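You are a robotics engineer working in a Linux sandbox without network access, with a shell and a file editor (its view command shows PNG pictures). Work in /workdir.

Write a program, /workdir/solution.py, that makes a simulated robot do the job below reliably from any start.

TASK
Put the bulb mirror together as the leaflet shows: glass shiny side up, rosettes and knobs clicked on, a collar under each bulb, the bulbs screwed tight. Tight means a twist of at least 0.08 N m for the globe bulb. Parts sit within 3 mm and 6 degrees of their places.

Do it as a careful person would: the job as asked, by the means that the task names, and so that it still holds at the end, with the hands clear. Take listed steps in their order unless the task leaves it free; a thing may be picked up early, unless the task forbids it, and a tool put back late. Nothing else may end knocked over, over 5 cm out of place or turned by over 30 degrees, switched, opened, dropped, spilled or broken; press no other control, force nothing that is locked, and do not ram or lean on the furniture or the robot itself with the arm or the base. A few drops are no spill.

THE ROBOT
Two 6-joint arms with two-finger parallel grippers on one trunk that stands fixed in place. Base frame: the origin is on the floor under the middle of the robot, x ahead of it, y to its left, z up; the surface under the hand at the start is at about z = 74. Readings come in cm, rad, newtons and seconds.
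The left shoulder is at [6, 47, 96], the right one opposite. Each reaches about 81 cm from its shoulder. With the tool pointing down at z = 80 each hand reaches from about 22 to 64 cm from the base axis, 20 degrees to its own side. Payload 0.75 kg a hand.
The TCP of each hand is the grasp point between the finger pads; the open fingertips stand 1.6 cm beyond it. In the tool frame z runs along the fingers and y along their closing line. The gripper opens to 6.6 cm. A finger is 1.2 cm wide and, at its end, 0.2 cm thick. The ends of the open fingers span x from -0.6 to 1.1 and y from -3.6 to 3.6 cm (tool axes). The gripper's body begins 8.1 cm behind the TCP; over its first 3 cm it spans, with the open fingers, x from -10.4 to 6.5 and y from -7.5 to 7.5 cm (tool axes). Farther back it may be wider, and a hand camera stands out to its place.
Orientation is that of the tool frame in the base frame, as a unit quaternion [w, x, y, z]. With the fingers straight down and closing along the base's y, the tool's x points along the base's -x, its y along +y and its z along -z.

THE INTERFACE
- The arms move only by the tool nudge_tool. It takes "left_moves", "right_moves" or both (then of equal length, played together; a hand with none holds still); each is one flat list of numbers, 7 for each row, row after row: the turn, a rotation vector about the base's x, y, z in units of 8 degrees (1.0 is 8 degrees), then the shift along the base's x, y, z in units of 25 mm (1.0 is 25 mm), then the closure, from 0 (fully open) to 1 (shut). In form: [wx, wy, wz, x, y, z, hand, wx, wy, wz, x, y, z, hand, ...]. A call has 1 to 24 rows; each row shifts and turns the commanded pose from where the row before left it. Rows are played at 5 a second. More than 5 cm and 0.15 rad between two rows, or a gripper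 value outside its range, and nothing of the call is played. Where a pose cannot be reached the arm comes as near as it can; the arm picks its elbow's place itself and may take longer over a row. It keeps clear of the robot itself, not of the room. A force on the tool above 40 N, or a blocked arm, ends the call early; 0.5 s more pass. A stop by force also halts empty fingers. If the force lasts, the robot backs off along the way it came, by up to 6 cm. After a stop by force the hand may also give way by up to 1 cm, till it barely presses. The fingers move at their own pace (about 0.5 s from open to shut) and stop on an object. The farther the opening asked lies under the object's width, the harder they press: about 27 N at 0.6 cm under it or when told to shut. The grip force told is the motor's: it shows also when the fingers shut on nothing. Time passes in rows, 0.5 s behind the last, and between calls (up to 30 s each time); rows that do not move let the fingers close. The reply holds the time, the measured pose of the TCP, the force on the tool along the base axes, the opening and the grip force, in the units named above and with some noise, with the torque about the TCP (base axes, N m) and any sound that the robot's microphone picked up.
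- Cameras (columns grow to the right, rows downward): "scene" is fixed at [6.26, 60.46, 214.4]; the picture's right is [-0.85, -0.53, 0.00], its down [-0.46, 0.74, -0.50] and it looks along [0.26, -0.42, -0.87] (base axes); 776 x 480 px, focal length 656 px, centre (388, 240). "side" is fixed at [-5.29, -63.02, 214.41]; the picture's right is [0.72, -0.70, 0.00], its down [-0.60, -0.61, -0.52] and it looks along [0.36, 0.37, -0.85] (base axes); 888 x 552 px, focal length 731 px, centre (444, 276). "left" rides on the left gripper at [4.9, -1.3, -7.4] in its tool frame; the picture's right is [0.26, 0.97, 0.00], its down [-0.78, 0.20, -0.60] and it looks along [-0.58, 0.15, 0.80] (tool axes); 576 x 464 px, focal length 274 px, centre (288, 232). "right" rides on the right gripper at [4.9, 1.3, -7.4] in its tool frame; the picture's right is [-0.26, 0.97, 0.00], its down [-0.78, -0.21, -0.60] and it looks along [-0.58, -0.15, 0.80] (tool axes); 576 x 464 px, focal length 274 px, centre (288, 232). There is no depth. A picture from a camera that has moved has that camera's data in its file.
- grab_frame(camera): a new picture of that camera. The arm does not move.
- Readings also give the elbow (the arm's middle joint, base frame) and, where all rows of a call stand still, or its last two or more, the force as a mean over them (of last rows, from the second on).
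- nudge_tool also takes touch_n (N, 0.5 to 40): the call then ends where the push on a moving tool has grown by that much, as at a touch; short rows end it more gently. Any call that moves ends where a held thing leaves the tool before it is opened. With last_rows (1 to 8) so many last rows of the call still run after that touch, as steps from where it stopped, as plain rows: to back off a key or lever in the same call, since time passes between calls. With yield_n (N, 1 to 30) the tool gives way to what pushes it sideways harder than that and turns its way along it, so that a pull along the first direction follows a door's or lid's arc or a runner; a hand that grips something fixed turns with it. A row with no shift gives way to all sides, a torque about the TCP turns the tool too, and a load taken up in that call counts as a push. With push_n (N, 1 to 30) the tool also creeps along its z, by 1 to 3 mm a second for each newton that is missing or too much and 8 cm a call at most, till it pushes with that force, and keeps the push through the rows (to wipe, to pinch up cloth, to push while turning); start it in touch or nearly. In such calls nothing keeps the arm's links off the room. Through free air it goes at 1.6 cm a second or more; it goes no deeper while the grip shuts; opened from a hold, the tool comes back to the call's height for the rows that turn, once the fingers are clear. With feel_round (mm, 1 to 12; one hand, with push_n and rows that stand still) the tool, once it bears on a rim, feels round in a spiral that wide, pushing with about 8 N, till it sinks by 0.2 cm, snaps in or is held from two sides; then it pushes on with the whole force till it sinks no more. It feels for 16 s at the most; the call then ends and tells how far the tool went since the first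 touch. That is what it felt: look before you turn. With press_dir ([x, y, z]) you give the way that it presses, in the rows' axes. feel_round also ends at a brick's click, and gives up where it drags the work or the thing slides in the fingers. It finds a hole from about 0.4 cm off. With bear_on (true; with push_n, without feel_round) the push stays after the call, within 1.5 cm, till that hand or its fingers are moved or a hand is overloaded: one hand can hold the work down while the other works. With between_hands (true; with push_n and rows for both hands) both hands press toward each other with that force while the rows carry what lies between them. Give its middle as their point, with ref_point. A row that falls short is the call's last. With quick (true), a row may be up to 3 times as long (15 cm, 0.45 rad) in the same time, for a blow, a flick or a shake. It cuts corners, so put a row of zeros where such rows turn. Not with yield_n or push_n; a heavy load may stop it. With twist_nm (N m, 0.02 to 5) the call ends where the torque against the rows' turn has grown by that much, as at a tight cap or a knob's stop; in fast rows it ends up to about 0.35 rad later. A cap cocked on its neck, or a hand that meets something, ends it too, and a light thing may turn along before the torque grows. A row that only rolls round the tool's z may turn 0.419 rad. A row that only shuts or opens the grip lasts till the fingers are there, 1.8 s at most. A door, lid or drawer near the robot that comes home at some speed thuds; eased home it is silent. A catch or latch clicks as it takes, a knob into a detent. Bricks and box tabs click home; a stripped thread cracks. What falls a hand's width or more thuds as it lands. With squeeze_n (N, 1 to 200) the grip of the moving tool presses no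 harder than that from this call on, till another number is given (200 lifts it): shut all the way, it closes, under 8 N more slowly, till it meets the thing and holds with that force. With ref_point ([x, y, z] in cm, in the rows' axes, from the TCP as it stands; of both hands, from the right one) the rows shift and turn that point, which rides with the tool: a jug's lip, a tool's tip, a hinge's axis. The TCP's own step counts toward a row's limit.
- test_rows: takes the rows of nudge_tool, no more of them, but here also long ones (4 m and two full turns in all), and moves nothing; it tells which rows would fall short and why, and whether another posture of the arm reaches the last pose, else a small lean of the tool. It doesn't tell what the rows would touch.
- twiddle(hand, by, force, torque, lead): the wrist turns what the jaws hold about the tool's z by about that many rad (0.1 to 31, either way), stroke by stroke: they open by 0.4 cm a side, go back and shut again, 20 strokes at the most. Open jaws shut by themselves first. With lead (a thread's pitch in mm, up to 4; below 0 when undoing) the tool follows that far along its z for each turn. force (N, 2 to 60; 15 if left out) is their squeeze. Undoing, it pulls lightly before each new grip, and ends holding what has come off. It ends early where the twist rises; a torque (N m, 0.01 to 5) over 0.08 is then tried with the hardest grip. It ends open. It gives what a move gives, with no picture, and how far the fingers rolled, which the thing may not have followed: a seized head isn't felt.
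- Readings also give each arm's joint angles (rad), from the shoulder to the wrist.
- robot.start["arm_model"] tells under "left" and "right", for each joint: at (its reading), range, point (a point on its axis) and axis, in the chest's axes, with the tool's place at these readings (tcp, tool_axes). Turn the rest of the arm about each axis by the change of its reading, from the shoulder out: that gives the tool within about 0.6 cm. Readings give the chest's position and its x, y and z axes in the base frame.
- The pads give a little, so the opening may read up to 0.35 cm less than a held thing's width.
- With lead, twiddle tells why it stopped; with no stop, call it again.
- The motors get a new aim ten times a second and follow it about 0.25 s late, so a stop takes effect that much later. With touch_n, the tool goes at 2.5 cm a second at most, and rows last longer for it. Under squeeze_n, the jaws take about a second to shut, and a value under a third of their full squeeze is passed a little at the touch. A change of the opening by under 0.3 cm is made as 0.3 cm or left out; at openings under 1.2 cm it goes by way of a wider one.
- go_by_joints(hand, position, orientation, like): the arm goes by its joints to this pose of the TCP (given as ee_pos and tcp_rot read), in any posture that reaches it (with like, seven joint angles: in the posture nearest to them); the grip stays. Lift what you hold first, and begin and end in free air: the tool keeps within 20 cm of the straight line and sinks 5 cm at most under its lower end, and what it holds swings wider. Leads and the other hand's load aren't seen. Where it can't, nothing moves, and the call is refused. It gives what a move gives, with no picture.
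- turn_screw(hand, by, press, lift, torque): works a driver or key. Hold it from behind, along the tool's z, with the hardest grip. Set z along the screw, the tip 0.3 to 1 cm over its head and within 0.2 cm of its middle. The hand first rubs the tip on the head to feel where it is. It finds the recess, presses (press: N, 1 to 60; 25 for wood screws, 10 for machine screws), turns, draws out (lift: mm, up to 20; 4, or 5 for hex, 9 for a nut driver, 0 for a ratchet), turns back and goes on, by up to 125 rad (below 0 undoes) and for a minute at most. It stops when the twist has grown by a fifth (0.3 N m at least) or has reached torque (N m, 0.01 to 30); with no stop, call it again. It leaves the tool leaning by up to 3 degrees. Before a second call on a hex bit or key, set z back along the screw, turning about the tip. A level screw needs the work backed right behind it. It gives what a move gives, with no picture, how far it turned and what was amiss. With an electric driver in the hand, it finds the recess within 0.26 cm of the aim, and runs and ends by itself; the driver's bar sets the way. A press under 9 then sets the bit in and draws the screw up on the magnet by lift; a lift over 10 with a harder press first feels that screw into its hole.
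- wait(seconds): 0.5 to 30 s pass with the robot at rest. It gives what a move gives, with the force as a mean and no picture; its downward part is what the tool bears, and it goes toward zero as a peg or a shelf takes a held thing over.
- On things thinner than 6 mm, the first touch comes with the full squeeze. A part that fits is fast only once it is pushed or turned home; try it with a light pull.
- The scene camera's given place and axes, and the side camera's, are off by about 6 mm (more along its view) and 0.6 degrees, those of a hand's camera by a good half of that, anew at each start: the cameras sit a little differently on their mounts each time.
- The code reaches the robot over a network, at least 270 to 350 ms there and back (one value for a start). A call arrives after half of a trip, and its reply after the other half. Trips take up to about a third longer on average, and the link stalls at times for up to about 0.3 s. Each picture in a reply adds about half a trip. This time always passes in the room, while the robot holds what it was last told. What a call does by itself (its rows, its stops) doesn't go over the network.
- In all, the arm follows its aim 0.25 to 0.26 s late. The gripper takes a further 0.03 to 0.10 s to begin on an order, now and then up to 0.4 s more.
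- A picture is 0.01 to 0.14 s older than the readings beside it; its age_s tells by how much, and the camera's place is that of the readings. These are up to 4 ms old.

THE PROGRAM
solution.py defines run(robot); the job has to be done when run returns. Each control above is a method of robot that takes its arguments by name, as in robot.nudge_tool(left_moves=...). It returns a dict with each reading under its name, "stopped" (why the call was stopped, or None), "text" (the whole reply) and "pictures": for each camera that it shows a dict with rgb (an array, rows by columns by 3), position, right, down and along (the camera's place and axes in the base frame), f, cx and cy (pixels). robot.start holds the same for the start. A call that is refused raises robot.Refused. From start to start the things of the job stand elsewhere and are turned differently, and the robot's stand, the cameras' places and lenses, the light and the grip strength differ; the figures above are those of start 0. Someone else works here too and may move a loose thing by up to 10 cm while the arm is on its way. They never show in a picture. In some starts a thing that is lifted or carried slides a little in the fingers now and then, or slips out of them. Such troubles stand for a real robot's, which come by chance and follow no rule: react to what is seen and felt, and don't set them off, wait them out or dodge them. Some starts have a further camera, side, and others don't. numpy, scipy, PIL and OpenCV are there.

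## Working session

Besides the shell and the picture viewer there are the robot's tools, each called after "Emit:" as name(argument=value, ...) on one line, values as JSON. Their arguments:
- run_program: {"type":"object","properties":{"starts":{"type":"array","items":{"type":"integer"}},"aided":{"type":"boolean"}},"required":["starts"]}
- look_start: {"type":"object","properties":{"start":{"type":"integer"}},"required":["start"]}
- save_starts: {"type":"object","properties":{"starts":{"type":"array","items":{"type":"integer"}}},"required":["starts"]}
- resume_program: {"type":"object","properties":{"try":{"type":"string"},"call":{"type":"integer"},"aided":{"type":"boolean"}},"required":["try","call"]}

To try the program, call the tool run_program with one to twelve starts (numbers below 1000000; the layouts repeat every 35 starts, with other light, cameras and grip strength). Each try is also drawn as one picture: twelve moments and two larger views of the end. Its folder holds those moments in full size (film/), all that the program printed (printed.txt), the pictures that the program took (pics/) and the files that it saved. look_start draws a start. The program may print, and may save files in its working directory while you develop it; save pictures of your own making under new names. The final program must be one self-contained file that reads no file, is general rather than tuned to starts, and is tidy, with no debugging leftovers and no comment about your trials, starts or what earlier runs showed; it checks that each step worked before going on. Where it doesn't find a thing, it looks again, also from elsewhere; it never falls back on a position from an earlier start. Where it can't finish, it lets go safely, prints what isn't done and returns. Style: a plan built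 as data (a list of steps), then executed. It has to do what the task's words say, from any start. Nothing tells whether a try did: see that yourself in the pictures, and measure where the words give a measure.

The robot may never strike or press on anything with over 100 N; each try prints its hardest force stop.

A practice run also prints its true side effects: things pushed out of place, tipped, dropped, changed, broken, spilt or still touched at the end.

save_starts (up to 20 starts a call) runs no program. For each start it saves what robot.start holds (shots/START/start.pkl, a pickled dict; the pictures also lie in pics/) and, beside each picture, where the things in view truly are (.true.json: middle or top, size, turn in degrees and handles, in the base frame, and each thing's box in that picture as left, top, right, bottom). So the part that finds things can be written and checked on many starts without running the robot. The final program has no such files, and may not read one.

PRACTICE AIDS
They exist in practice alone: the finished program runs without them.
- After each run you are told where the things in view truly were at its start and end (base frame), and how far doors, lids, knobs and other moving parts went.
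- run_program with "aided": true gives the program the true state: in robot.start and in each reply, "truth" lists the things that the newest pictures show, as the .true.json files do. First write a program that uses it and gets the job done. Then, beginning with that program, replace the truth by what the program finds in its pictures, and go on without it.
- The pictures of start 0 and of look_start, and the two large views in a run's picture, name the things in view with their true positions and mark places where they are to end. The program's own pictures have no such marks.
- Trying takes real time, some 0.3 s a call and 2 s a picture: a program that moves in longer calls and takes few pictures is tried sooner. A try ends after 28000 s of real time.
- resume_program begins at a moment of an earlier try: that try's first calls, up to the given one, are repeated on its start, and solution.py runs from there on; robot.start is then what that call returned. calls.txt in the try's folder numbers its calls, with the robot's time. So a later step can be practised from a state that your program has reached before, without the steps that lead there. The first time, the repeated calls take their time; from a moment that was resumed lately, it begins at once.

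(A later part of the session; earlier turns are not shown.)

```bash
cd /workdir/dev; cat src/d_eyes.py src/e_table.py
```

```text
# ---------------------------------------------------------------- calibration

FRAME_SPREAD = np.array([2.0, 2.0, 2 * DEG])
ARM_SPREAD = np.array([*np.array([1, 1, 1, 3, 2, 3]) * DEG, *np.array([.06, .12, .4]) * DEG,
                       .3, .3, .3, *[.4 * DEG] * 3, .35, .35, .5, *[.4 * DEG] * 3])
PICTURE_SPREAD = np.diag(np.array([.025, .025, .025, .001, .001, .001]) ** 2)


class Eyes:
    """Takes pictures and keeps a Kalman estimate of the frame's place and of both arms' errors."""

    def __init__(self, robot, arms):
        self.robot, self.arms = robot, arms
        self.state = np.zeros(45)
        self.spread = np.diag(np.concatenate([FRAME_SPREAD, ARM_SPREAD, ARM_SPREAD]) ** 2)
        self.in_doubt = True
        self.slots = {"left": slice(3, 24), "right": slice(24, 45)}
        self.mounts = {name: arm.reading.inverse() @ View(robot.start["pictures"][name]).told
                       for name, arm in arms.items()}

    @property
    def frame(self):
        return self.frame_at(self.state)

    @staticmethod
    def frame_at(state):
        return Pose((state[0], state[1], 0), rot_z(state[2]))

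    def mount(self, name, state=None):
        return self.mounts[name].moved((self.state if state is None else state)[self.slots[name]][15:])

    def guess_frame(self, place):
        """Forgets where the frame was, and takes it to be at about this x, y and turn."""
        self.state[:3], self.spread[:3], self.spread[:, :3] = place, 0, 0
        self.spread[:3, :3] = np.diag(FRAME_SPREAD ** 2)
        self.in_doubt = True

    def doubt_frame(self, shift):
        self.spread[:3, :3] += np.diag([shift, shift, shift / 15]) ** 2
        self.in_doubt |= bool(shift)

    def rates(self, predict, indices):
        pose = predict(self.state)
        rates = np.zeros((6, len(self.state)))
        for i in indices:
            state = self.state.copy()
            state[i] += 1e-4
            rates[:, i] = pose.step_to(predict(state)) / 1e-4
        return rates

    def update(self, predict, indices, seen, noise):
        """Takes in that predict(state) was seen at a pose, with this covariance."""
        before = self.state
        for _ in range(2):
            rates = self.rates(predict, indices)
            gain = self.spread @ rates.T @ np.linalg.inv(rates @ self.spread @ rates.T + noise)
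            self.state = before + gain @ (predict(self.state).step_to(seen) + rates @ (self.state - before))
        self.spread = self.spread - gain @ rates @ self.spread
        self.spread = (self.spread + self.spread.T) / 2
        for name, arm in self.arms.items():
            arm.errors = self.state[self.slots[name]]

    def measured(self, fit, start, spread):
        """The pose and covariance that the edges alone give, with the prior taken out again."""
        information = fit.information + np.linalg.inv(spread) * 1e-3
        noise = np.linalg.inv(information)
        return start.moved(fit.step + noise @ np.linalg.solve(spread, fit.step) * .999), noise

    def calibrate_mount(self, arm, views):
        """Finds how the camera sits on the hand from the fingers' edges; views are (view, opening) pairs."""
        indices = range(self.slots[arm.name].start + 15, self.slots[arm.name].stop)
        start, spread = self.mount(arm.name), self.spread[np.ix_(indices, indices)]
        edges = joined([camera_edges(view, view.colour.max(2), start, partial(finger_outline, view, width)) for view, width in views])
        fits = [fit_pose(edges, spread, (14, 10, 6, 4, 3, 2, 2), np.array([x, y, 0, 0, 0, 0]), 15)
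                for x in (0, -.45, .45) for y in (0, -.45, .45)]
        fit = max(fits, key=lambda f: f.share)
        if fit.share > .6:
            seen, noise = self.measured(fit, start, spread)
            self.update(lambda state: self.mount(arm.name, state), indices, seen,
                        noise + np.diag([.03, .02, .04, .002, .002, .002]) ** 2)
        return fit.share > .6

    def grab(self, camera):
        return View(self.robot.grab_frame(camera=camera)["pictures"][camera])

    def look(self, arm, landmarks=None):
        """A picture of a hand's camera, posed in the true world, and corrected by the marks that landmarks(view) gives."""
        view = self.grab(arm.name)
        name, slot, q = arm.name, self.slots[arm.name], arm.joints.copy()
        drift = arm.forward(q).inverse() @ view.told @ self.mounts[name].inverse()

        def predict(state):
            return self.frame_at(state).inverse() @ arm.true_pose(q, state[slot]) @ drift @ self.mount(name, state)

        def place(camera):
            view.pose = self.frame @ camera
            view.tool = view.pose @ self.mount(name).inverse()

        place(predict(self.state))
        view.hide([view.tool(solid) for solid in finger_solids(arm.width)])
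        camera = landmarks and self.register(landmarks(view), predict, [0, 1, 2, *range(slot.start, slot.stop)])
        if camera:
            place(camera)
        view.registered = bool(camera)
        return view

    def register(self, marks, predict, indices):
        """Fits a picture to the frame's marks and learns from it; gives the camera's pose in the frame's axes, or None."""
        start, rates = predict(self.state), self.rates(predict, indices)
        spread = rates @ self.spread @ rates.T + PICTURE_SPREAD
        edges = joined([partial(some.edges, start) for some in marks])
        slopes = edges(np.zeros(6), 2)[0]
        if len(slopes) < 40:
            return None
        doubt = np.sqrt(np.einsum("ij,jk,ik->i", slopes, spread, slopes)).mean()
        step, pitch = slide_marks(marks, start, spread)
        fits = [fit_pose(edges, spread, (2 * pitch, pitch + 2, 4, 3, 2, 2), step)]
        if doubt > 6 and (step := catch_frame(marks[0].view, start, spread, np.clip(4 * doubt, 15, 70))) is not None:
            fits.append(fit_pose(edges, spread, (6, 4, 3, 2, 2), step))
        fit = max(fits, key=lambda fit: fit.share * fit.count)
        if fit.share < .6 or fit.count < 28 + 3 * doubt:
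            return None
        seen, noise = self.measured(fit, start, spread)
        self.update(predict, indices, seen, noise + PICTURE_SPREAD)
        self.in_doubt = False
        return start.moved(fit.step)


# ---------------------------------------------------------------- the table and what is on it

CELL = .25
XS, YS = np.arange(10, 100, CELL), np.arange(-85, 85, CELL)
GRID = np.stack([*np.meshgrid(XS, YS, indexing="ij"), np.zeros((len(XS), len(YS)))], -1)
GAPS = np.array([0, .25, .5, .75, 1.0, 1.5, 2.25], np.float32)
TRUNK_X, BIN_Z, LEAFLET_Z = 16.5, 83.0, 103.0
GLASS_BOX = box(*[(-GLASS_HALF, GLASS_HALF)] * 2, (-GLASS_THICK / 2, GLASS_THICK / 2))
GLASS_HOME = Pose((GLASS_U, 0, SEAT_Z + GLASS_THICK / 2))
FRAME_SOLIDS = [box(*[(-half, half) for half in PLATE_HALF], (TABLE_Z, PLATE_Z)), *SOCKET_SOLIDS, *sum(SEAT_SOLIDS, []),
                *(ring(.35, 79.6, at) for at in PINS), *(ring(.35, 78.3, at) for at in SHAFTS)]


def cells(points):
    return (points[..., :2] - (XS[0], YS[0])) / CELL


def stamp(heights, solid):
    """Raises a map of heights to the top of a convex solid."""
    at = cells(solid)[:, ::-1]
    low, high = np.maximum(np.floor(at.min(0)), 0).astype(int), np.maximum(at.max(0) + 2, 0).astype(int)
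    patch = heights[low[1]:high[1], low[0]:high[0]]
    if patch.size:
        canvas, levels = np.zeros(patch.shape, np.float32), np.round(solid[:, 2] / .2)
        for layer in np.unique(levels):
            hull = cv2.convexHull((at[levels >= layer] - low).astype(np.float32))
            cv2.fillConvexPoly(canvas, (hull * 8).round().astype(np.int32), float(solid[levels == layer, 2].max()), shift=3)
        np.maximum(patch, canvas, out=patch)


class Ground:
    """A map of heights that tells how much room there is round points."""

    def __init__(self, floor, solids):
        self.heights = floor.copy()
        for solid in solids:
            stamp(self.heights, solid)
        self.layers = np.stack([cv2.dilate(self.heights, disc(gap / CELL)) for gap in GAPS], -1)

    def around(self, points):
        """The greatest height within each of the gaps of these points."""
        at = np.clip(cells(points).round().astype(int), 0, np.array(self.heights.shape) - 1)
        return self.layers[at[..., 0], at[..., 1]]

    def room(self, points, weight=1.0):
        """The gap to the nearest thing, with gaps below the points multiplied by weight."""
        return np.minimum(GAPS, (points[..., 2:] - self.around(points)) * weight).max(-1)


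def votes(views, shade, limit, z, blur):
    """For each cell, the share of the pictures in which it has a shade, and the number that show it."""
    total, weight = np.zeros((2, len(XS), len(YS)), np.float32)
    for view in views:
        top, seen = view.from_above(view.shades[shade], z, XS, YS)
        total, weight = total + (top > limit) * seen, weight + seen
    total, weight = (cv2.GaussianBlur(image, (0, 0), blur / CELL) for image in (total, weight))
    return total / (weight + .02), weight


def find_mat(grey):
    """The corners of a mat, from a map that is 1 where the table is covered and -1 where it is bare."""
    reach, best = np.arange(-20, 20.1, CELL), (-np.inf, None)
    grid = np.stack(np.meshgrid(reach, reach, indexing="ij"), -1)
    for turn in np.arange(-20, 20.5) * DEG:
        pattern = ramp((abs(grid @ rot_z(turn)[:2, :2]) - MAT_HALF).max(-1), CELL / 2, -CELL / 2)
        scores = cv2.matchTemplate(grey.astype(np.float32), pattern.astype(np.float32), cv2.TM_CCORR)
        i, j = np.unravel_index(scores.argmax(), scores.shape)
        best = max(best, (scores[i, j], Pose((XS[i] - reach[0], YS[j] - reach[0], 0), rot_z(turn))), key=lambda entry: entry[0])
    return best[1](box(*[(-half, half) for half in MAT_HALF], (MAT_Z,)))


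def map_floor(views, frame, covers):
    """The heights of what stays put: the table, the mats, the bins, the leaflet and the robot's trunk."""
    views = [view.without(covers) for view in views]
    floor = np.full(GRID.shape[:2], TABLE_Z, np.float32)
    u, v = np.moveaxis(frame.inverse()(GRID)[..., :2], -1, 0)
    share, count = votes(views, "wood", 80, MAT_Z, .2)
    grey = (1 - 2 * share) * np.minimum(count, 1) * (abs(u) < 22)
    for side in (1, -1):
        stamp(floor, find_mat(np.where((side * v > PLATE_HALF[1]) & (side * v < 50), grey, -.2)))
    share, count = votes(views, "wood", 80, TABLE_Z + 1, .2)
    taken = (share < .25) & (count > 1.5) & (floor < MAT_Z - .1) & (u < 34) & (abs(v) < 64) \
        & ((u > 17.5) | (abs(v) > 45) & (u > -6))
    count, labels = cv2.connectedComponents(cv2.morphologyEx(taken.astype(np.uint8), cv2.MORPH_OPEN, disc(3)))
    for patch in (labels == label for label in range(1, count)):
        inside = cv2.dilate(patch.astype(np.uint8), disc(2))
        if patch.sum() * CELL ** 2 < 40:
            continue
        if abs(v[patch]).min() < 10:
            behind = u - np.polyval(np.polyfit(*front_edge(u[patch], v[patch]), 1), v)
            top = np.maximum.accumulate(inside, 0) * np.clip(TABLE_Z + 4 * (behind + 1), TABLE_Z, LEAFLET_Z)
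        else:
            outward = slice(None, None, 1 if v[patch].mean() > 0 else -1)
            top = np.maximum.accumulate(inside[:, outward], 1)[:, outward] * BIN_Z
        floor = np.maximum(floor, top).astype(np.float32)
    floor[XS < TRUNK_X] = 110
    return floor


def front_edge(u, v):
    """Places across a patch, and where it begins at each."""
    strips = np.linspace(-11, 11, 9)
    return strips, [u[abs(v - strip) < 2].min(initial=40) for strip in strips]


class Table:
    """What is known of the things: those lying about in the base frame, those on the mirror by their slots.

    placed gives the height of the part in each slot; fast holds the slots whose parts have clicked or are tight;
    strokes lists for each bulb's slot how far it was turned and with what twist.
    """

    def __init__(self, eyes):
        self.eyes = eyes
        self.floor = np.full(GRID.shape[:2], BIN_Z, np.float32)
        self.loose = []
        self.placed = {}
        self.fast = set()
        self.strokes = {slot: [] for slot in BULB_SLOTS}
        self.loose_glass = self.rack = None
        self.glass_seated = False

    @property
    def glass(self):
        return self.eyes.frame @ GLASS_HOME if self.glass_seated else self.loose_glass

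    def glass_solids(self):
        return [] if self.glass is None else [self.glass(GLASS_BOX)]

    def has_glass_on_frame(self):
        return self.glass is not None and norm(self.glass.p - self.eyes.frame(GLASS_HOME.p)) < 6

    def missing(self, kind):
        return [slot for slot in ALL_SLOTS if slot.kind is kind and slot not in self.placed]

    def vacate(self, slot):
        del self.placed[slot]
        self.strokes[slot] = []

    def make_fast(self, slot):
        self.placed[slot] = TIGHT_Z if slot.kind is BULB else slot.home
        self.fast.add(slot)

    def mounted(self):
        """The parts on the mirror."""
        return [Part(slot.kind, Pose(self.eyes.frame((*slot.at, z)))) for slot, z in self.placed.items()]

    def solids(self, without=None):
        """Everything but the frame itself, less a part and whatever is at its place."""
        parts = [part for part in self.loose + self.mounted()
                 if without is None or part.kind is not without.kind or norm(part.centre - without.centre) > 1.5]
        return [solid for part in parts for solid in part.solids] + self.glass_solids()

    def at_rest(self, part):
        """A part that is seen nearly upright, set square onto what it stands on."""
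        if angle_between(part.axis, UP) > 7 * DEG:
            return part
        heights = self.floor.copy()
        for solid in [self.eyes.frame(FRAME_SOLIDS[0])] + self.glass_solids():
            stamp(heights, solid)
        at = np.clip(cells(part.pose(ring(.3, 0, count=8))).round().astype(int), 0, np.array(heights.shape) - 1)
        floor = heights[at[:, 0], at[:, 1]].max()
        return Part(part.kind, Pose((*part.centre[:2], floor if abs(floor - part.pose.p[2]) < .7 else part.pose.p[2])), part.match)

    def assume_floor(self):
        """Until the table has been mapped, takes everything on it to be as high as it could be."""
        u, v = np.moveaxis(self.eyes.frame.inverse()(GRID)[..., :2], -1, 0)
        tall = (GRID[..., 0] < TRUNK_X) | (u > 19) & (abs(v) < 24)
        self.floor = np.where(tall, LEAFLET_Z, BIN_Z).astype(np.float32)

    def landmarks(self, view, held):
        """The frame's white and golden marks, each with the picture less what covers them."""
        frame, mounted = self.eyes.frame, dict(zip(self.placed, self.mounted()))
        white, holes, tops = sum(SEAT_SOLIDS, []), [], []
        for socket, hole, collar, bulb in zip(SOCKET_SOLIDS, SOCKET_HOLES, COLLAR_SLOTS, BULB_SLOTS):
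            if bulb in self.fast:
                white = white + Part(BULB, Pose((*bulb.at, TIGHT_Z))).solids[:2]
            elif bulb not in self.placed:
                white = white + [ring(SOCKET_R, SOCKET_Z, bulb.at) if collar in self.placed else socket]
                holes.append(hole)
                tops.append(frame(ring(SOCKET_R, SOCKET_Z, bulb.at)))

        def solids_in(slots):
            return [solid for slot in slots if slot in mounted for solid in mounted[slot].solids]

        unsure = solids_in(slot for slot in mounted if slot.kind is not COLLAR and slot not in self.fast)
        view = view.without([solid for part in self.loose + held for solid in part.solids] + self.glass_solids() + unsure, 4)
        whites = view.without(solids_in(ROSETTE_SLOTS + KNOB_SLOTS), 4)
        whites.hidden |= view.mask(solids_in(COLLAR_SLOTS), 3) & ~view.mask(tops, 2)
        faces = [lathe(ROSETTE_PROFILE[1:]) + (*slot.at, slot.home) for slot in ROSETTE_SLOTS if slot in self.fast] \
            + [COLLAR.rim + (*slot.at, slot.home) for slot in COLLAR_SLOTS if slot in self.placed]
        return [Marks(whites, "white", white, holes), Marks(view.without(solids_in(BULB_SLOTS), 4), "brass", faces, play=.07)]

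    def ground(self, without=None):
        rails = [] if self.rack is None else [self.rack(rail) for rail in RACK_RAILS]
        return Ground(self.floor, [self.eyes.frame(solid) for solid in FRAME_SOLIDS] + rails + self.solids(without))
```

```bash
cd /workdir/dev; cat src/f_routes.py src/g_hands.py
```

```text
# ---------------------------------------------------------------- grips and routes

SPINS = np.arange(-180, 180, 10) * DEG
DOWNWARD = tool_axes(*np.meshgrid(SPINS, np.arange(0, 41, 5) * DEG)).reshape(-1, 3, 3)
TIP = np.array([.35, 0, 1.6])
GLOBE_PAD = np.array([.22, 0, .15])
FINGER_SECTIONS = np.array([(1.6, -.14, .83, .2), (-2.5, -1.6, 1.7, 2.0), (-4, -2.2, 3.0, 3.0), (-7.3, -2.6, 3.2, 3.3)])[::-1]
HAND_BODY = np.vstack([box((-2.2, 2.2), np.linspace(-7.5, 7.5, 9), (-7.3, -10)),
                       box((4.3, 6.6), (-2.4, 0, 2.4), (-6.6, -8.7, -11)),
                       box(np.linspace(-11.5, -3, 5), (-2.3, 2.3), (-9.5, -14)),
                       box((-3.2, 3.2), (-3.2, 3.2), (-12, -15, -18, -21, -24))])
HOP_COST, HARD_ROUTE = 3.0, 9.5


def finger_points(width):
    """Points over both fingers in the tool's frame."""
    points = []
    for z in (1.6, .8, 0, -1.2, -2.5, -4, -5.6, -7.3):
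        back, front, thick = (np.interp(z, FINGER_SECTIONS[:, 0], column) for column in FINGER_SECTIONS.T[1:])
        points.append(box((back, (back + front) / 2, front), width / 2 + np.array([0, thick]), (z,)))
    points = np.vstack(points)
    return np.vstack([points, points * (1, -1, 1)])


def crowding(poses, ground, width):
    """How near the hand comes to things at each of these poses; infinite where it would press on them."""
    fingers = finger_points(width)
    gaps = ground.room(poses(fingers), np.where(fingers[:, 2:] > .5, 4, 1.5)).min(-1) / .75
    body = ground.room(poses(HAND_BODY)).min(-1) / 2
    return np.where((body > .3) & (gaps > -1.2), 6 * ramp(gaps, 1, -1.2) ** 2 * 2.2 ** 2 + 5 * ramp(body, 1, .3) ** 2, np.inf)


def efforts(arm, poses, ground, width):
    """What it costs an arm to work at each of these poses, coming from above."""
    costs = np.full(poses.p.shape[:-1], np.inf)
    possible = (poses.R[..., 2, 2] < .15) & (np.linalg.norm(poses.p - arm.shoulder, axis=-1) < arm.upper + arm.fore + arm.hand)
    costs[possible] = np.maximum(arm.strain(poses[possible]), arm.strain(poses[possible].shifted(UP * 4.5)))
    possible = np.isfinite(costs)
    costs[possible] += crowding(poses[possible], ground, width)
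    return costs


def spun(grips):
    """Each pose of the tool in a part's frame, at all spins about the part's axis."""
    return Pose(np.zeros((len(SPINS), 3)), rot_z(SPINS)) @ Pose(grips.p[..., None, :], grips.R[..., None, :, :])


@dataclass(eq=False)
class Grip:
    """The tool's pose in a part's frame, the width that it holds, the opening that it comes with,
    and what it costs for merely moving the part and for setting it into its slot."""
    pose: Pose
    width: float
    opening: float
    moving: float
    setting: float


def side_grip(kind, lean, spare):
    """A grip on a part's upright side, leaning about the closing line."""
    tip = kind.tip_z + .5 * abs(np.sin(lean))
    depth = max(0, kind.grip_z - tip) / np.cos(lean)
    pose = pose_with(TIP - (0, 0, depth), UP * max(tip, kind.grip_z), tool_axes(0, lean))
    cost = (lean / (45 * DEG)) ** 2
    return Grip(pose, 2 * kind.radius, 2 * kind.radius + spare, cost + 2.4 - 2 * spare, 2 * cost + 2.4 - 2 * spare)


def globe_grip(lean, twist=0.0, tight=False):
    """A grip on a bulb's globe; twist tips the closing line. A tight one needs less room and less reach."""
    pose = pose_with(GLOBE_PAD + (.08, 0, .6) if tight else GLOBE_PAD, BULB.middle, rot_x(twist) @ tool_axes(0, lean))
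    cost = (twist / (20 * DEG)) ** 2 + (lean / (120 * DEG)) ** 2 + 1.5 * tight
    unseen, flat = ramp(lean, 32 * DEG, 8 * DEG), ramp(abs(lean), 52 * DEG, 76 * DEG)
    return Grip(pose, 2 * GLOBE_R, 2 * GLOBE_R + (.7 if tight else 1.2), cost, 2 * cost + 5 * unseen + 5 * flat)


def thread_grip(lean):
    """A grip on the thread of a lying bulb, good only for moving it."""
    return Grip(pose_with(TIP - (0, 0, .3), UP * 1.45, tool_axes(0, lean)), 1.24, 2.6, 3.5, np.inf)


@cache
def skew_grips():
    """Fingertip grips on the globe of a lying bulb whose neck is in the way, good only for moving it."""
    return [Grip(pose_with((.35, -.5 * np.sin(twist), 1.05), BULB.middle, rot_x(twist) @ tool_axes(0, lean * DEG)),
                 2 * GLOBE_R, OPENING, 2.5 + (twist / (40 * DEG)) ** 2, np.inf)
            for twist in np.arange(-75, 76, 10) * DEG for lean in range(-120, 121, 8)]


@cache
def grips_of(kind):
    if kind is not BULB:
        return [side_grip(kind, lean * DEG, spare) for spare in (1.2, .7) for lean in range(-35, 51, 5)]
    return [globe_grip(lean * DEG, twist * DEG, tight) for tight in (False, True)
            for lean in range(-120, 121, 8) for twist in (0, 10, -10, 20, -20)] \
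        + [thread_grip(side * lean * DEG) for side in (1, -1) for lean in range(72, 125, 6)]


@dataclass(eq=False)
class Site:
    """Where a part lies or may be put, and the slot, if it is one."""
    pose: Pose
    slot: Slot = None


@dataclass
class Hop:
    arm: Arm
    part: Part
    grip: Grip
    spin: float
    site: Site
    goal: Slot
    cost: float


def stopovers(table, ground, kind):
    """Free places where a part can be left for the other hand, or for another grip."""
    frame = table.eyes.frame
    if kind is not BULB:
        spots = frame([(-11.8, v, PLATE_Z) for v in np.arange(-15, 15.1, 2.5)])
        rims = ground.around(spots[:, None] + np.vstack([ring(r, 0) for r in (0, 1, kind.radius)]))[..., 3]
        return [Site(Pose(spot)) for spot, rim in zip(spots, rims) if rim.max() < PLATE_Z + .1]
    sites = [Site(slot.pose(frame), slot) for slot in BULB_SLOTS if slot not in table.placed]
    uneven = (abs(ground.heights - MAT_Z) > .1) | (abs(frame.inverse()(GRID)[..., 1] + 31) > 12)
    room = cv2.distanceTransform((~uneven).astype(np.uint8), cv2.DIST_L2, 5) * CELL
    middle = GRID[np.unravel_index(room.argmax(), room.shape)]
    for azimuth in np.arange(0, 360, 30) * DEG:
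        axis = level(azimuth) * np.sin(LYING_TILT) + UP * np.cos(LYING_TILT)
        sites.append(Site(part_at(BULB, middle + level(azimuth) * 1.2 + UP * (MAT_Z + GLOBE_R), axis).pose))
    return sites


def plan_hop(table, arms, parts, slot, grips):
    """The first hop of the easiest route that brings one of these parts to a slot, or None if there is no route."""
    kind, ground = slot.kind, table.ground()
    moving, setting = [grip.moving for grip in grips], [grip.setting for grip in grips]
    groups = [(opening, spun(stacked([grip.pose for grip in group])))
              for opening, group in itertools.groupby(grips, key=lambda grip: grip.opening)]

    def costs_at(site, ground):
        return [np.vstack([efforts(arm, site.pose @ poses, ground, opening) for opening, poses in groups]) for arm in arms]

    goal = Site(slot.pose(table.eyes.frame), slot)
    sites = [goal] + [site for site in stopovers(table, ground, kind) if site.slot is not slot]
    taking = np.array([costs_at(site, ground) for site in sites]).min(-1)
    leaving = taking + np.array([moving if site.slot is None else setting for site in sites])[:, None]
    between = (taking[:, None] + leaving[None]).min((2, 3)) + HOP_COST
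    to_go = np.where(np.arange(len(sites)) == 0, 0, np.inf)
    for _ in range(2):
        to_go = np.minimum(to_go, (between + to_go).min(1))
    hops = []
    for part in parts:
        picking = np.array(costs_at(Site(part.pose), table.ground(without=part)))
        totals = picking.min(-1) + leaving + to_go[:, None, None]
        totals[[site is not goal and norm(site.pose.p - part.pose.p) < 1 and site.pose.R[:, 2] @ part.axis > .92
                for site in sites]] = np.inf
        site, arm, grip = np.unravel_index(totals.argmin(), totals.shape)
        hops.append(Hop(arms[arm], part, grips[grip], SPINS[picking[arm, grip].argmin()], sites[site], slot, totals.min()))
    return min((hop for hop in hops if np.isfinite(hop.cost)), key=lambda hop: hop.cost, default=None)


def plan_strokes(table, arms, slot):
    """The arm, the grip and the range of spins with which a bulb is best screwed in."""
    bulb = Part(BULB, slot.pose(table.eyes.frame))
    ground, best = table.ground(without=bulb), (np.inf, None)
    grips = [globe_grip(lean * DEG) for lean in range(15, 71, 5)]
    poses = spun(stacked([grip.pose for grip in grips]))
    for arm in arms:
        costs = np.maximum(*(efforts(arm, bulb.pose.shifted(UP * down) @ poses, ground, grips[0].opening)
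                             for down in (0, TIGHT_Z - slot.home)))
        for steps in range(3, 11):
            worst = np.max([np.roll(costs, -k, 1) for k in range(steps + 1)], axis=0) + 30 / steps
            grip, first = np.unravel_index(worst.argmin(), worst.shape)
            if worst.min() < best[0]:
                best = (worst.min(), (arm, grips[grip], SPINS[first] + np.arange(steps + 1) * (SPINS[1] - SPINS[0])))
    return best[1]


def plan_way(arm, goal, ground, load=()):
    """Joint angles along the lowest way to a posture that keeps the hand, and points that it carries, clear."""
    points = np.vstack([finger_points(arm.width), HAND_BODY, *load])

    def rising(q, height):
        pose = arm.true_pose(q)
        ends = [pose.shifted(UP * min(height, 3)), pose.shifted(UP * height - pose.R[:, 2] * max(height - 3, 0) / 2)]
        first = arm.line(pose, ends[0], q)
        second = first and arm.line(*ends, first[-1])
        return second and [q] + first + second

    heights = (0, 3, 6, 9, 13, 18)
    rises = [{height: rising(q, height) for height in heights} for q in (arm.joints, goal)]
    best = (-np.inf, None)
    for up, down in sorted(itertools.product(heights, heights), key=lambda pair: sum(pair) + max(pair) / 4):
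        if rises[0][up] and rises[1][down]:
            path = rises[0][up][:-1] + blend(rises[0][up][-1], rises[1][down][-1]) + rises[1][down][-2::-1]
            poses = stacked([arm.true_pose(q) for q in path])
            room = ground.room(poses(points)).min(1)
            wanted = np.min([room[end] + .35 * np.linalg.norm(poses.p - poses.p[end], axis=1) - .55 for end in (0, -1)], axis=0)
            spare = (room - np.minimum(wanted, 2.2)).min()
            if spare >= 0:
                return path
            best = max(best, (spare, path), key=lambda entry: entry[0])
    if best[0] < -1.2:
        raise Trouble(f"the {arm.name} arm finds no clear way")
    return best[1]


def plan_look(arm, ground, target, distance, azimuth, lean=0.0, roll=0.0):
    """A posture from which the hand's camera sees a point, turned about as asked."""
    azimuths, leans = np.meshgrid(azimuth + np.arange(-40, 41, 10) * DEG, lean + np.arange(-20, 51, 5) * DEG)
    R = tool_axes(azimuths, leans, roll)
    sight = np.array([4.9, -1.3 * arm.side, -7.4]) + distance * unit((-.42, .13 * arm.side, .9))
    poses = Pose(target - R @ sight, R)
    costs = efforts(arm, poses, ground, OPENING) + ((azimuths - azimuth) / .4) ** 2 + ((leans - lean) / .3) ** 2
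    costs[ground.room(poses(finger_points(OPENING))).min(-1) < 2] = np.inf
    return arm.solve(poses[np.unravel_index(costs.argmin(), costs.shape)]) if np.isfinite(costs.min()) else None


# ---------------------------------------------------------------- moving about and looking

PARK = np.array([25, 55, 105])
SURE, UNSURE = .78, .77
CALIBRATION_LOOKS = [(-10, 2, 102, 0, 0, 0), (-10, 4, 92, 0, -10, 0), (-10, 10, 92, -50, 10, 0),
                     (-6, 16, 90, -70, 20, 0), (8, 12, 90, -30, 10, -90), (-12, -2, 88, -30, 15, 80)]
LEFT_LOOKS = [(-9, 32, 24, -10, 0, 0), (-9, 30, 22, -70, 0, 0), (5, 32, 32, 0, 0, 0), (5, 30, 28, -60, 0, 0),
              (-10, 38, 26, 40, 0, 0)]
RIGHT_LOOKS = [(-8, -33, 26, 0, 0, 0), (-8, -31, 24, 60, 0, 0), (6, -44, 28, -35, 0, 0), (6, -33, 28, 45, 0, 0),
               (20, -36, 28, -10, 5, 0), (20, -33, 28, 30, 10, 0), (16, -36, 26, 15, 30, 130), (10, -42, 27, 0, 20, -120)]
FRAME_LOOKS = [(-5, 6, 28, -20, 0, 0), (4, 8, 26, -70, 5, 0), (-5, -6, 28, 20, 0, 0), (4, -8, 26, 70, 5, 0)]
RIM_LOOKS = [(-17, 20, 26, -60, 0, 0), (-5, 50, 30, 20, 0, 0), (20, 32, 30, -10, 10, 0),
             (-17, -20, 26, 60, 0, 0), (-8, -52, 30, -30, 0, 0), (26, -40, 28, 0, 20, 0)]


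class Hands:
    """Both arms, with what they know of the table."""

    def __init__(self, robot):
        self.robot = robot
        self.arms = self.left, self.right = Arm(robot, "left"), Arm(robot, "right")
        self.eyes = Eyes(robot, {arm.name: arm for arm in self.arms})
        self.table = Table(self.eyes)
        self.first_place = None

    def travel(self, arm, q, speed=26.0):
        if q is None:
            raise Trouble(f"the {arm.name} arm cannot get there")
        if arm.astray and arm.pose.p[2] > 84:
            arm.jump(arm.joints)
        load = arm.load.solids if arm.load else []
        arm.follow(plan_way(arm, q, self.table.ground(), load)[1:], speed)

    def park(self, arm):
        place = PARK * (1, arm.side, 1)
        if norm(arm.pose.p - place) > 5:
            self.travel(arm, arm.solve(Pose(place, tool_axes(0))))

    def go(self, arm, q):
        """Takes one arm through free air to a posture, with the other one out of the way."""
        self.park(self.left if arm is self.right else self.right)
        self.travel(arm, q)

    def look(self, arm):
        return self.eyes.look(arm, lambda view: self.table.landmarks(view, [arm.load.seen_from(view.tool)] if arm.load else []))

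    def look_round(self, looks):
        """Pictures of places (u, v) of the frame's axes, each from a distance, an azimuth, a lean and a roll."""
        views = []
        for u, v, distance, *angles in looks:
            arm = self.left if v > 0 else self.right
            q = plan_look(arm, self.table.ground(), self.eyes.frame((u, v, 75.5)), distance, *np.array(angles) * DEG)
            if q is not None:
                arm.closure = arm.closure if arm.load else 0
                self.go(arm, q)
                views.append(self.look(arm))
        return views

    def calibrate_cameras(self):
        for arm in self.arms:
            for azimuth in (0, 25, -20):
                arm.jump(arm.solve(Pose((48, 56 * arm.side, 108), tool_axes(azimuth * DEG * arm.side, 55 * DEG))))
                views = []
                for width in (3.4, OPENING):
                    arm.grip(width)
                    views.append((self.eyes.grab(arm.name), arm.width))
                if self.eyes.calibrate_mount(arm, views):
                    break

    def calibrate_arms(self):
        """Finds the frame, then learns each arm's errors from pictures of it."""
        for place in find_frame(self.eyes.grab("scene")):
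            self.eyes.guess_frame(place)
            self.table.assume_floor()
            if self.look_from(self.left, *CALIBRATION_LOOKS[0]).registered:
                break
        for arm in self.arms:
            views = [self.look_from(arm, *look) for look in CALIBRATION_LOOKS[arm is self.left:]]
            if sum(view.registered for view in views) < 3:
                raise Trouble(f"the {arm.name} hand does not see the frame")
        self.first_place = self.eyes.frame.p

    def check_frame(self):
        """Looks at the frame, unless it has been seen since it was last touched."""
        arm = min(self.arms, key=lambda arm: arm.pose.p[2])
        for look in FRAME_LOOKS:
            if self.eyes.in_doubt and look[1] * arm.side > 0:
                self.look_round([look])
        if self.eyes.in_doubt:
            self.follow_frame()

    def follow_frame(self):
        """Finds the frame again, in case it has been moved."""
        self.eyes.doubt_frame(.7)
        if any(view.registered for view in self.look_round(FRAME_LOOKS[::2])):
            return
        for arm in self.arms:
            self.park(arm)
        for place in [*find_frame(self.eyes.grab("scene")), self.eyes.state[:3].copy()]:
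            self.eyes.guess_frame(place)
            if sum(view.registered for view in self.look_round(FRAME_LOOKS)) > 1:
                return
        raise Trouble("the frame cannot be found")

    def look_from(self, arm, u, v, z, azimuth, lean, roll):
        """A picture with the tool at a place over the frame, or as near to it as the arm comes with ease."""
        place = self.eyes.frame((u, v * arm.side, z))
        R = tool_axes(azimuth * DEG * arm.side, lean * DEG, -roll * DEG * arm.side)
        inward = unit((arm.shoulder - place) * (1, 1, 0))
        postures = (arm.solve(Pose(place + inward * back, R)) for back in range(40))
        self.go(arm, next((q for q in postures if q is not None and q[2] > .6), None))
        return self.look(arm)

    def map_table(self):
        """Finds the glass and the loose parts, and maps what stays put."""
        left, right = self.look_round(LEFT_LOOKS), self.look_round(RIGHT_LOOKS)
        frame, table = self.eyes.frame, self.table
        self.spot_glass(left)
        found = self.spot(left, (ROSETTE, WHITE_KNOB, ORANGE_KNOB), 1) + self.spot(right, (COLLAR, BULB, STAND), -1)
        covers = [solid for part in found for solid in part.solids] + table.solids()
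        table.floor = map_floor(left + right, frame, covers + [frame(solid) for solid in FRAME_SOLIDS])
        table.loose = [table.at_rest(part) for part in found]

    def spot_glass(self, views):
        middle = self.eyes.frame.p[:2]
        guesses = find_glass(views, middle + (-22, 10), middle + (34, 58), GLASS_RACK_Z + GLASS_THICK)
        pose, share = fit_glass(views, guesses, (.4, .4, .15, .003, .003, .03))
        self.table.loose_glass = pose if share > .5 else None
        if share > .5 and self.table.rack is None:
            self.table.rack = Pose(pose.p * (1, 1, 0), pose.R)

    def spot(self, views, kinds, side):
        """The loose parts of these kinds in pictures of one side of the table (1 or -1), or of all of it (0)."""
        frame, mounted = self.eyes.frame, self.table.mounted()
        covers = [solid for part in mounted for solid in part.solids]
        views = [view.without(covers + [frame(solid) for solid in SOCKET_SOLIDS + sum(SEAT_SOLIDS, [])], 1) for view in views]
        low, high = frame.p[:2] + (-26, 17 if side > 0 else -62), frame.p[:2] + (35, -17 if side < 0 else 58)
        parts = [part for kind in kinds for part in find_parts(views, kind, frame, low, high)]
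        loose = distinct(mounted + [part for part in parts if part.match > .5 and part.kind is not STAND])
        return [part for part in parts if part in loose or part.kind is STAND]

    def look_near(self, point):
        """Two pictures of a point from close by."""
        u, v, _ = self.eyes.frame.inverse()(point)
        bearing = heading(point - (self.left if v > 0 else self.right).shoulder) / DEG
        return self.look_round([(u, v, 20, bearing + turn, 0, 0) for turn in (-35, 35)])

    def look_closer(self, part):
        """Replaces a part of which the pictures left a doubt by what near ones show, if they show it."""
        table, views = self.table, self.look_near(part.centre)
        table.loose.remove(part)
        seen = settle_on(views, part.kind, part.centre, self.eyes.frame)
        if seen.match > .55:
            table.loose.append(table.at_rest(Part(seen.kind, seen.pose, max(seen.match, SURE))))

    def search(self, kind):
        """Looks again for the parts of a kind, ever more widely, till all that are still needed are found."""
        table, views = self.table, []
        side = -1 if kind in (COLLAR, BULB) else 1
        near, far = (LEFT_LOOKS, RIGHT_LOOKS)[::side]
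        for looks, region in ((near, side), (FRAME_LOOKS, 0), (RIM_LOOKS + far, 0)):
            views += self.look_round(looks)
            others = [part for part in table.loose if part.kind is not kind]
            found = distinct(self.spot(views, [kind], region) + [part for part in others if part.kind is not STAND])
            table.loose = others + [table.at_rest(part) for part in found if part.kind is kind]
            if len(self.sure_parts(kind)) >= len(table.missing(kind)):
                break

    def sure_parts(self, kind):
        """The loose parts of a kind, no more than are needed; while some are lacking, doubtful ones get a closer look."""
        needed = len(self.table.missing(kind))
        while True:
            parts = distinct([part for part in self.table.loose if part.kind is kind])[:needed]
            doubtful = [part for part in parts if part.match < SURE]
            if not doubtful:
                return parts
            self.look_closer(doubtful[0])
```

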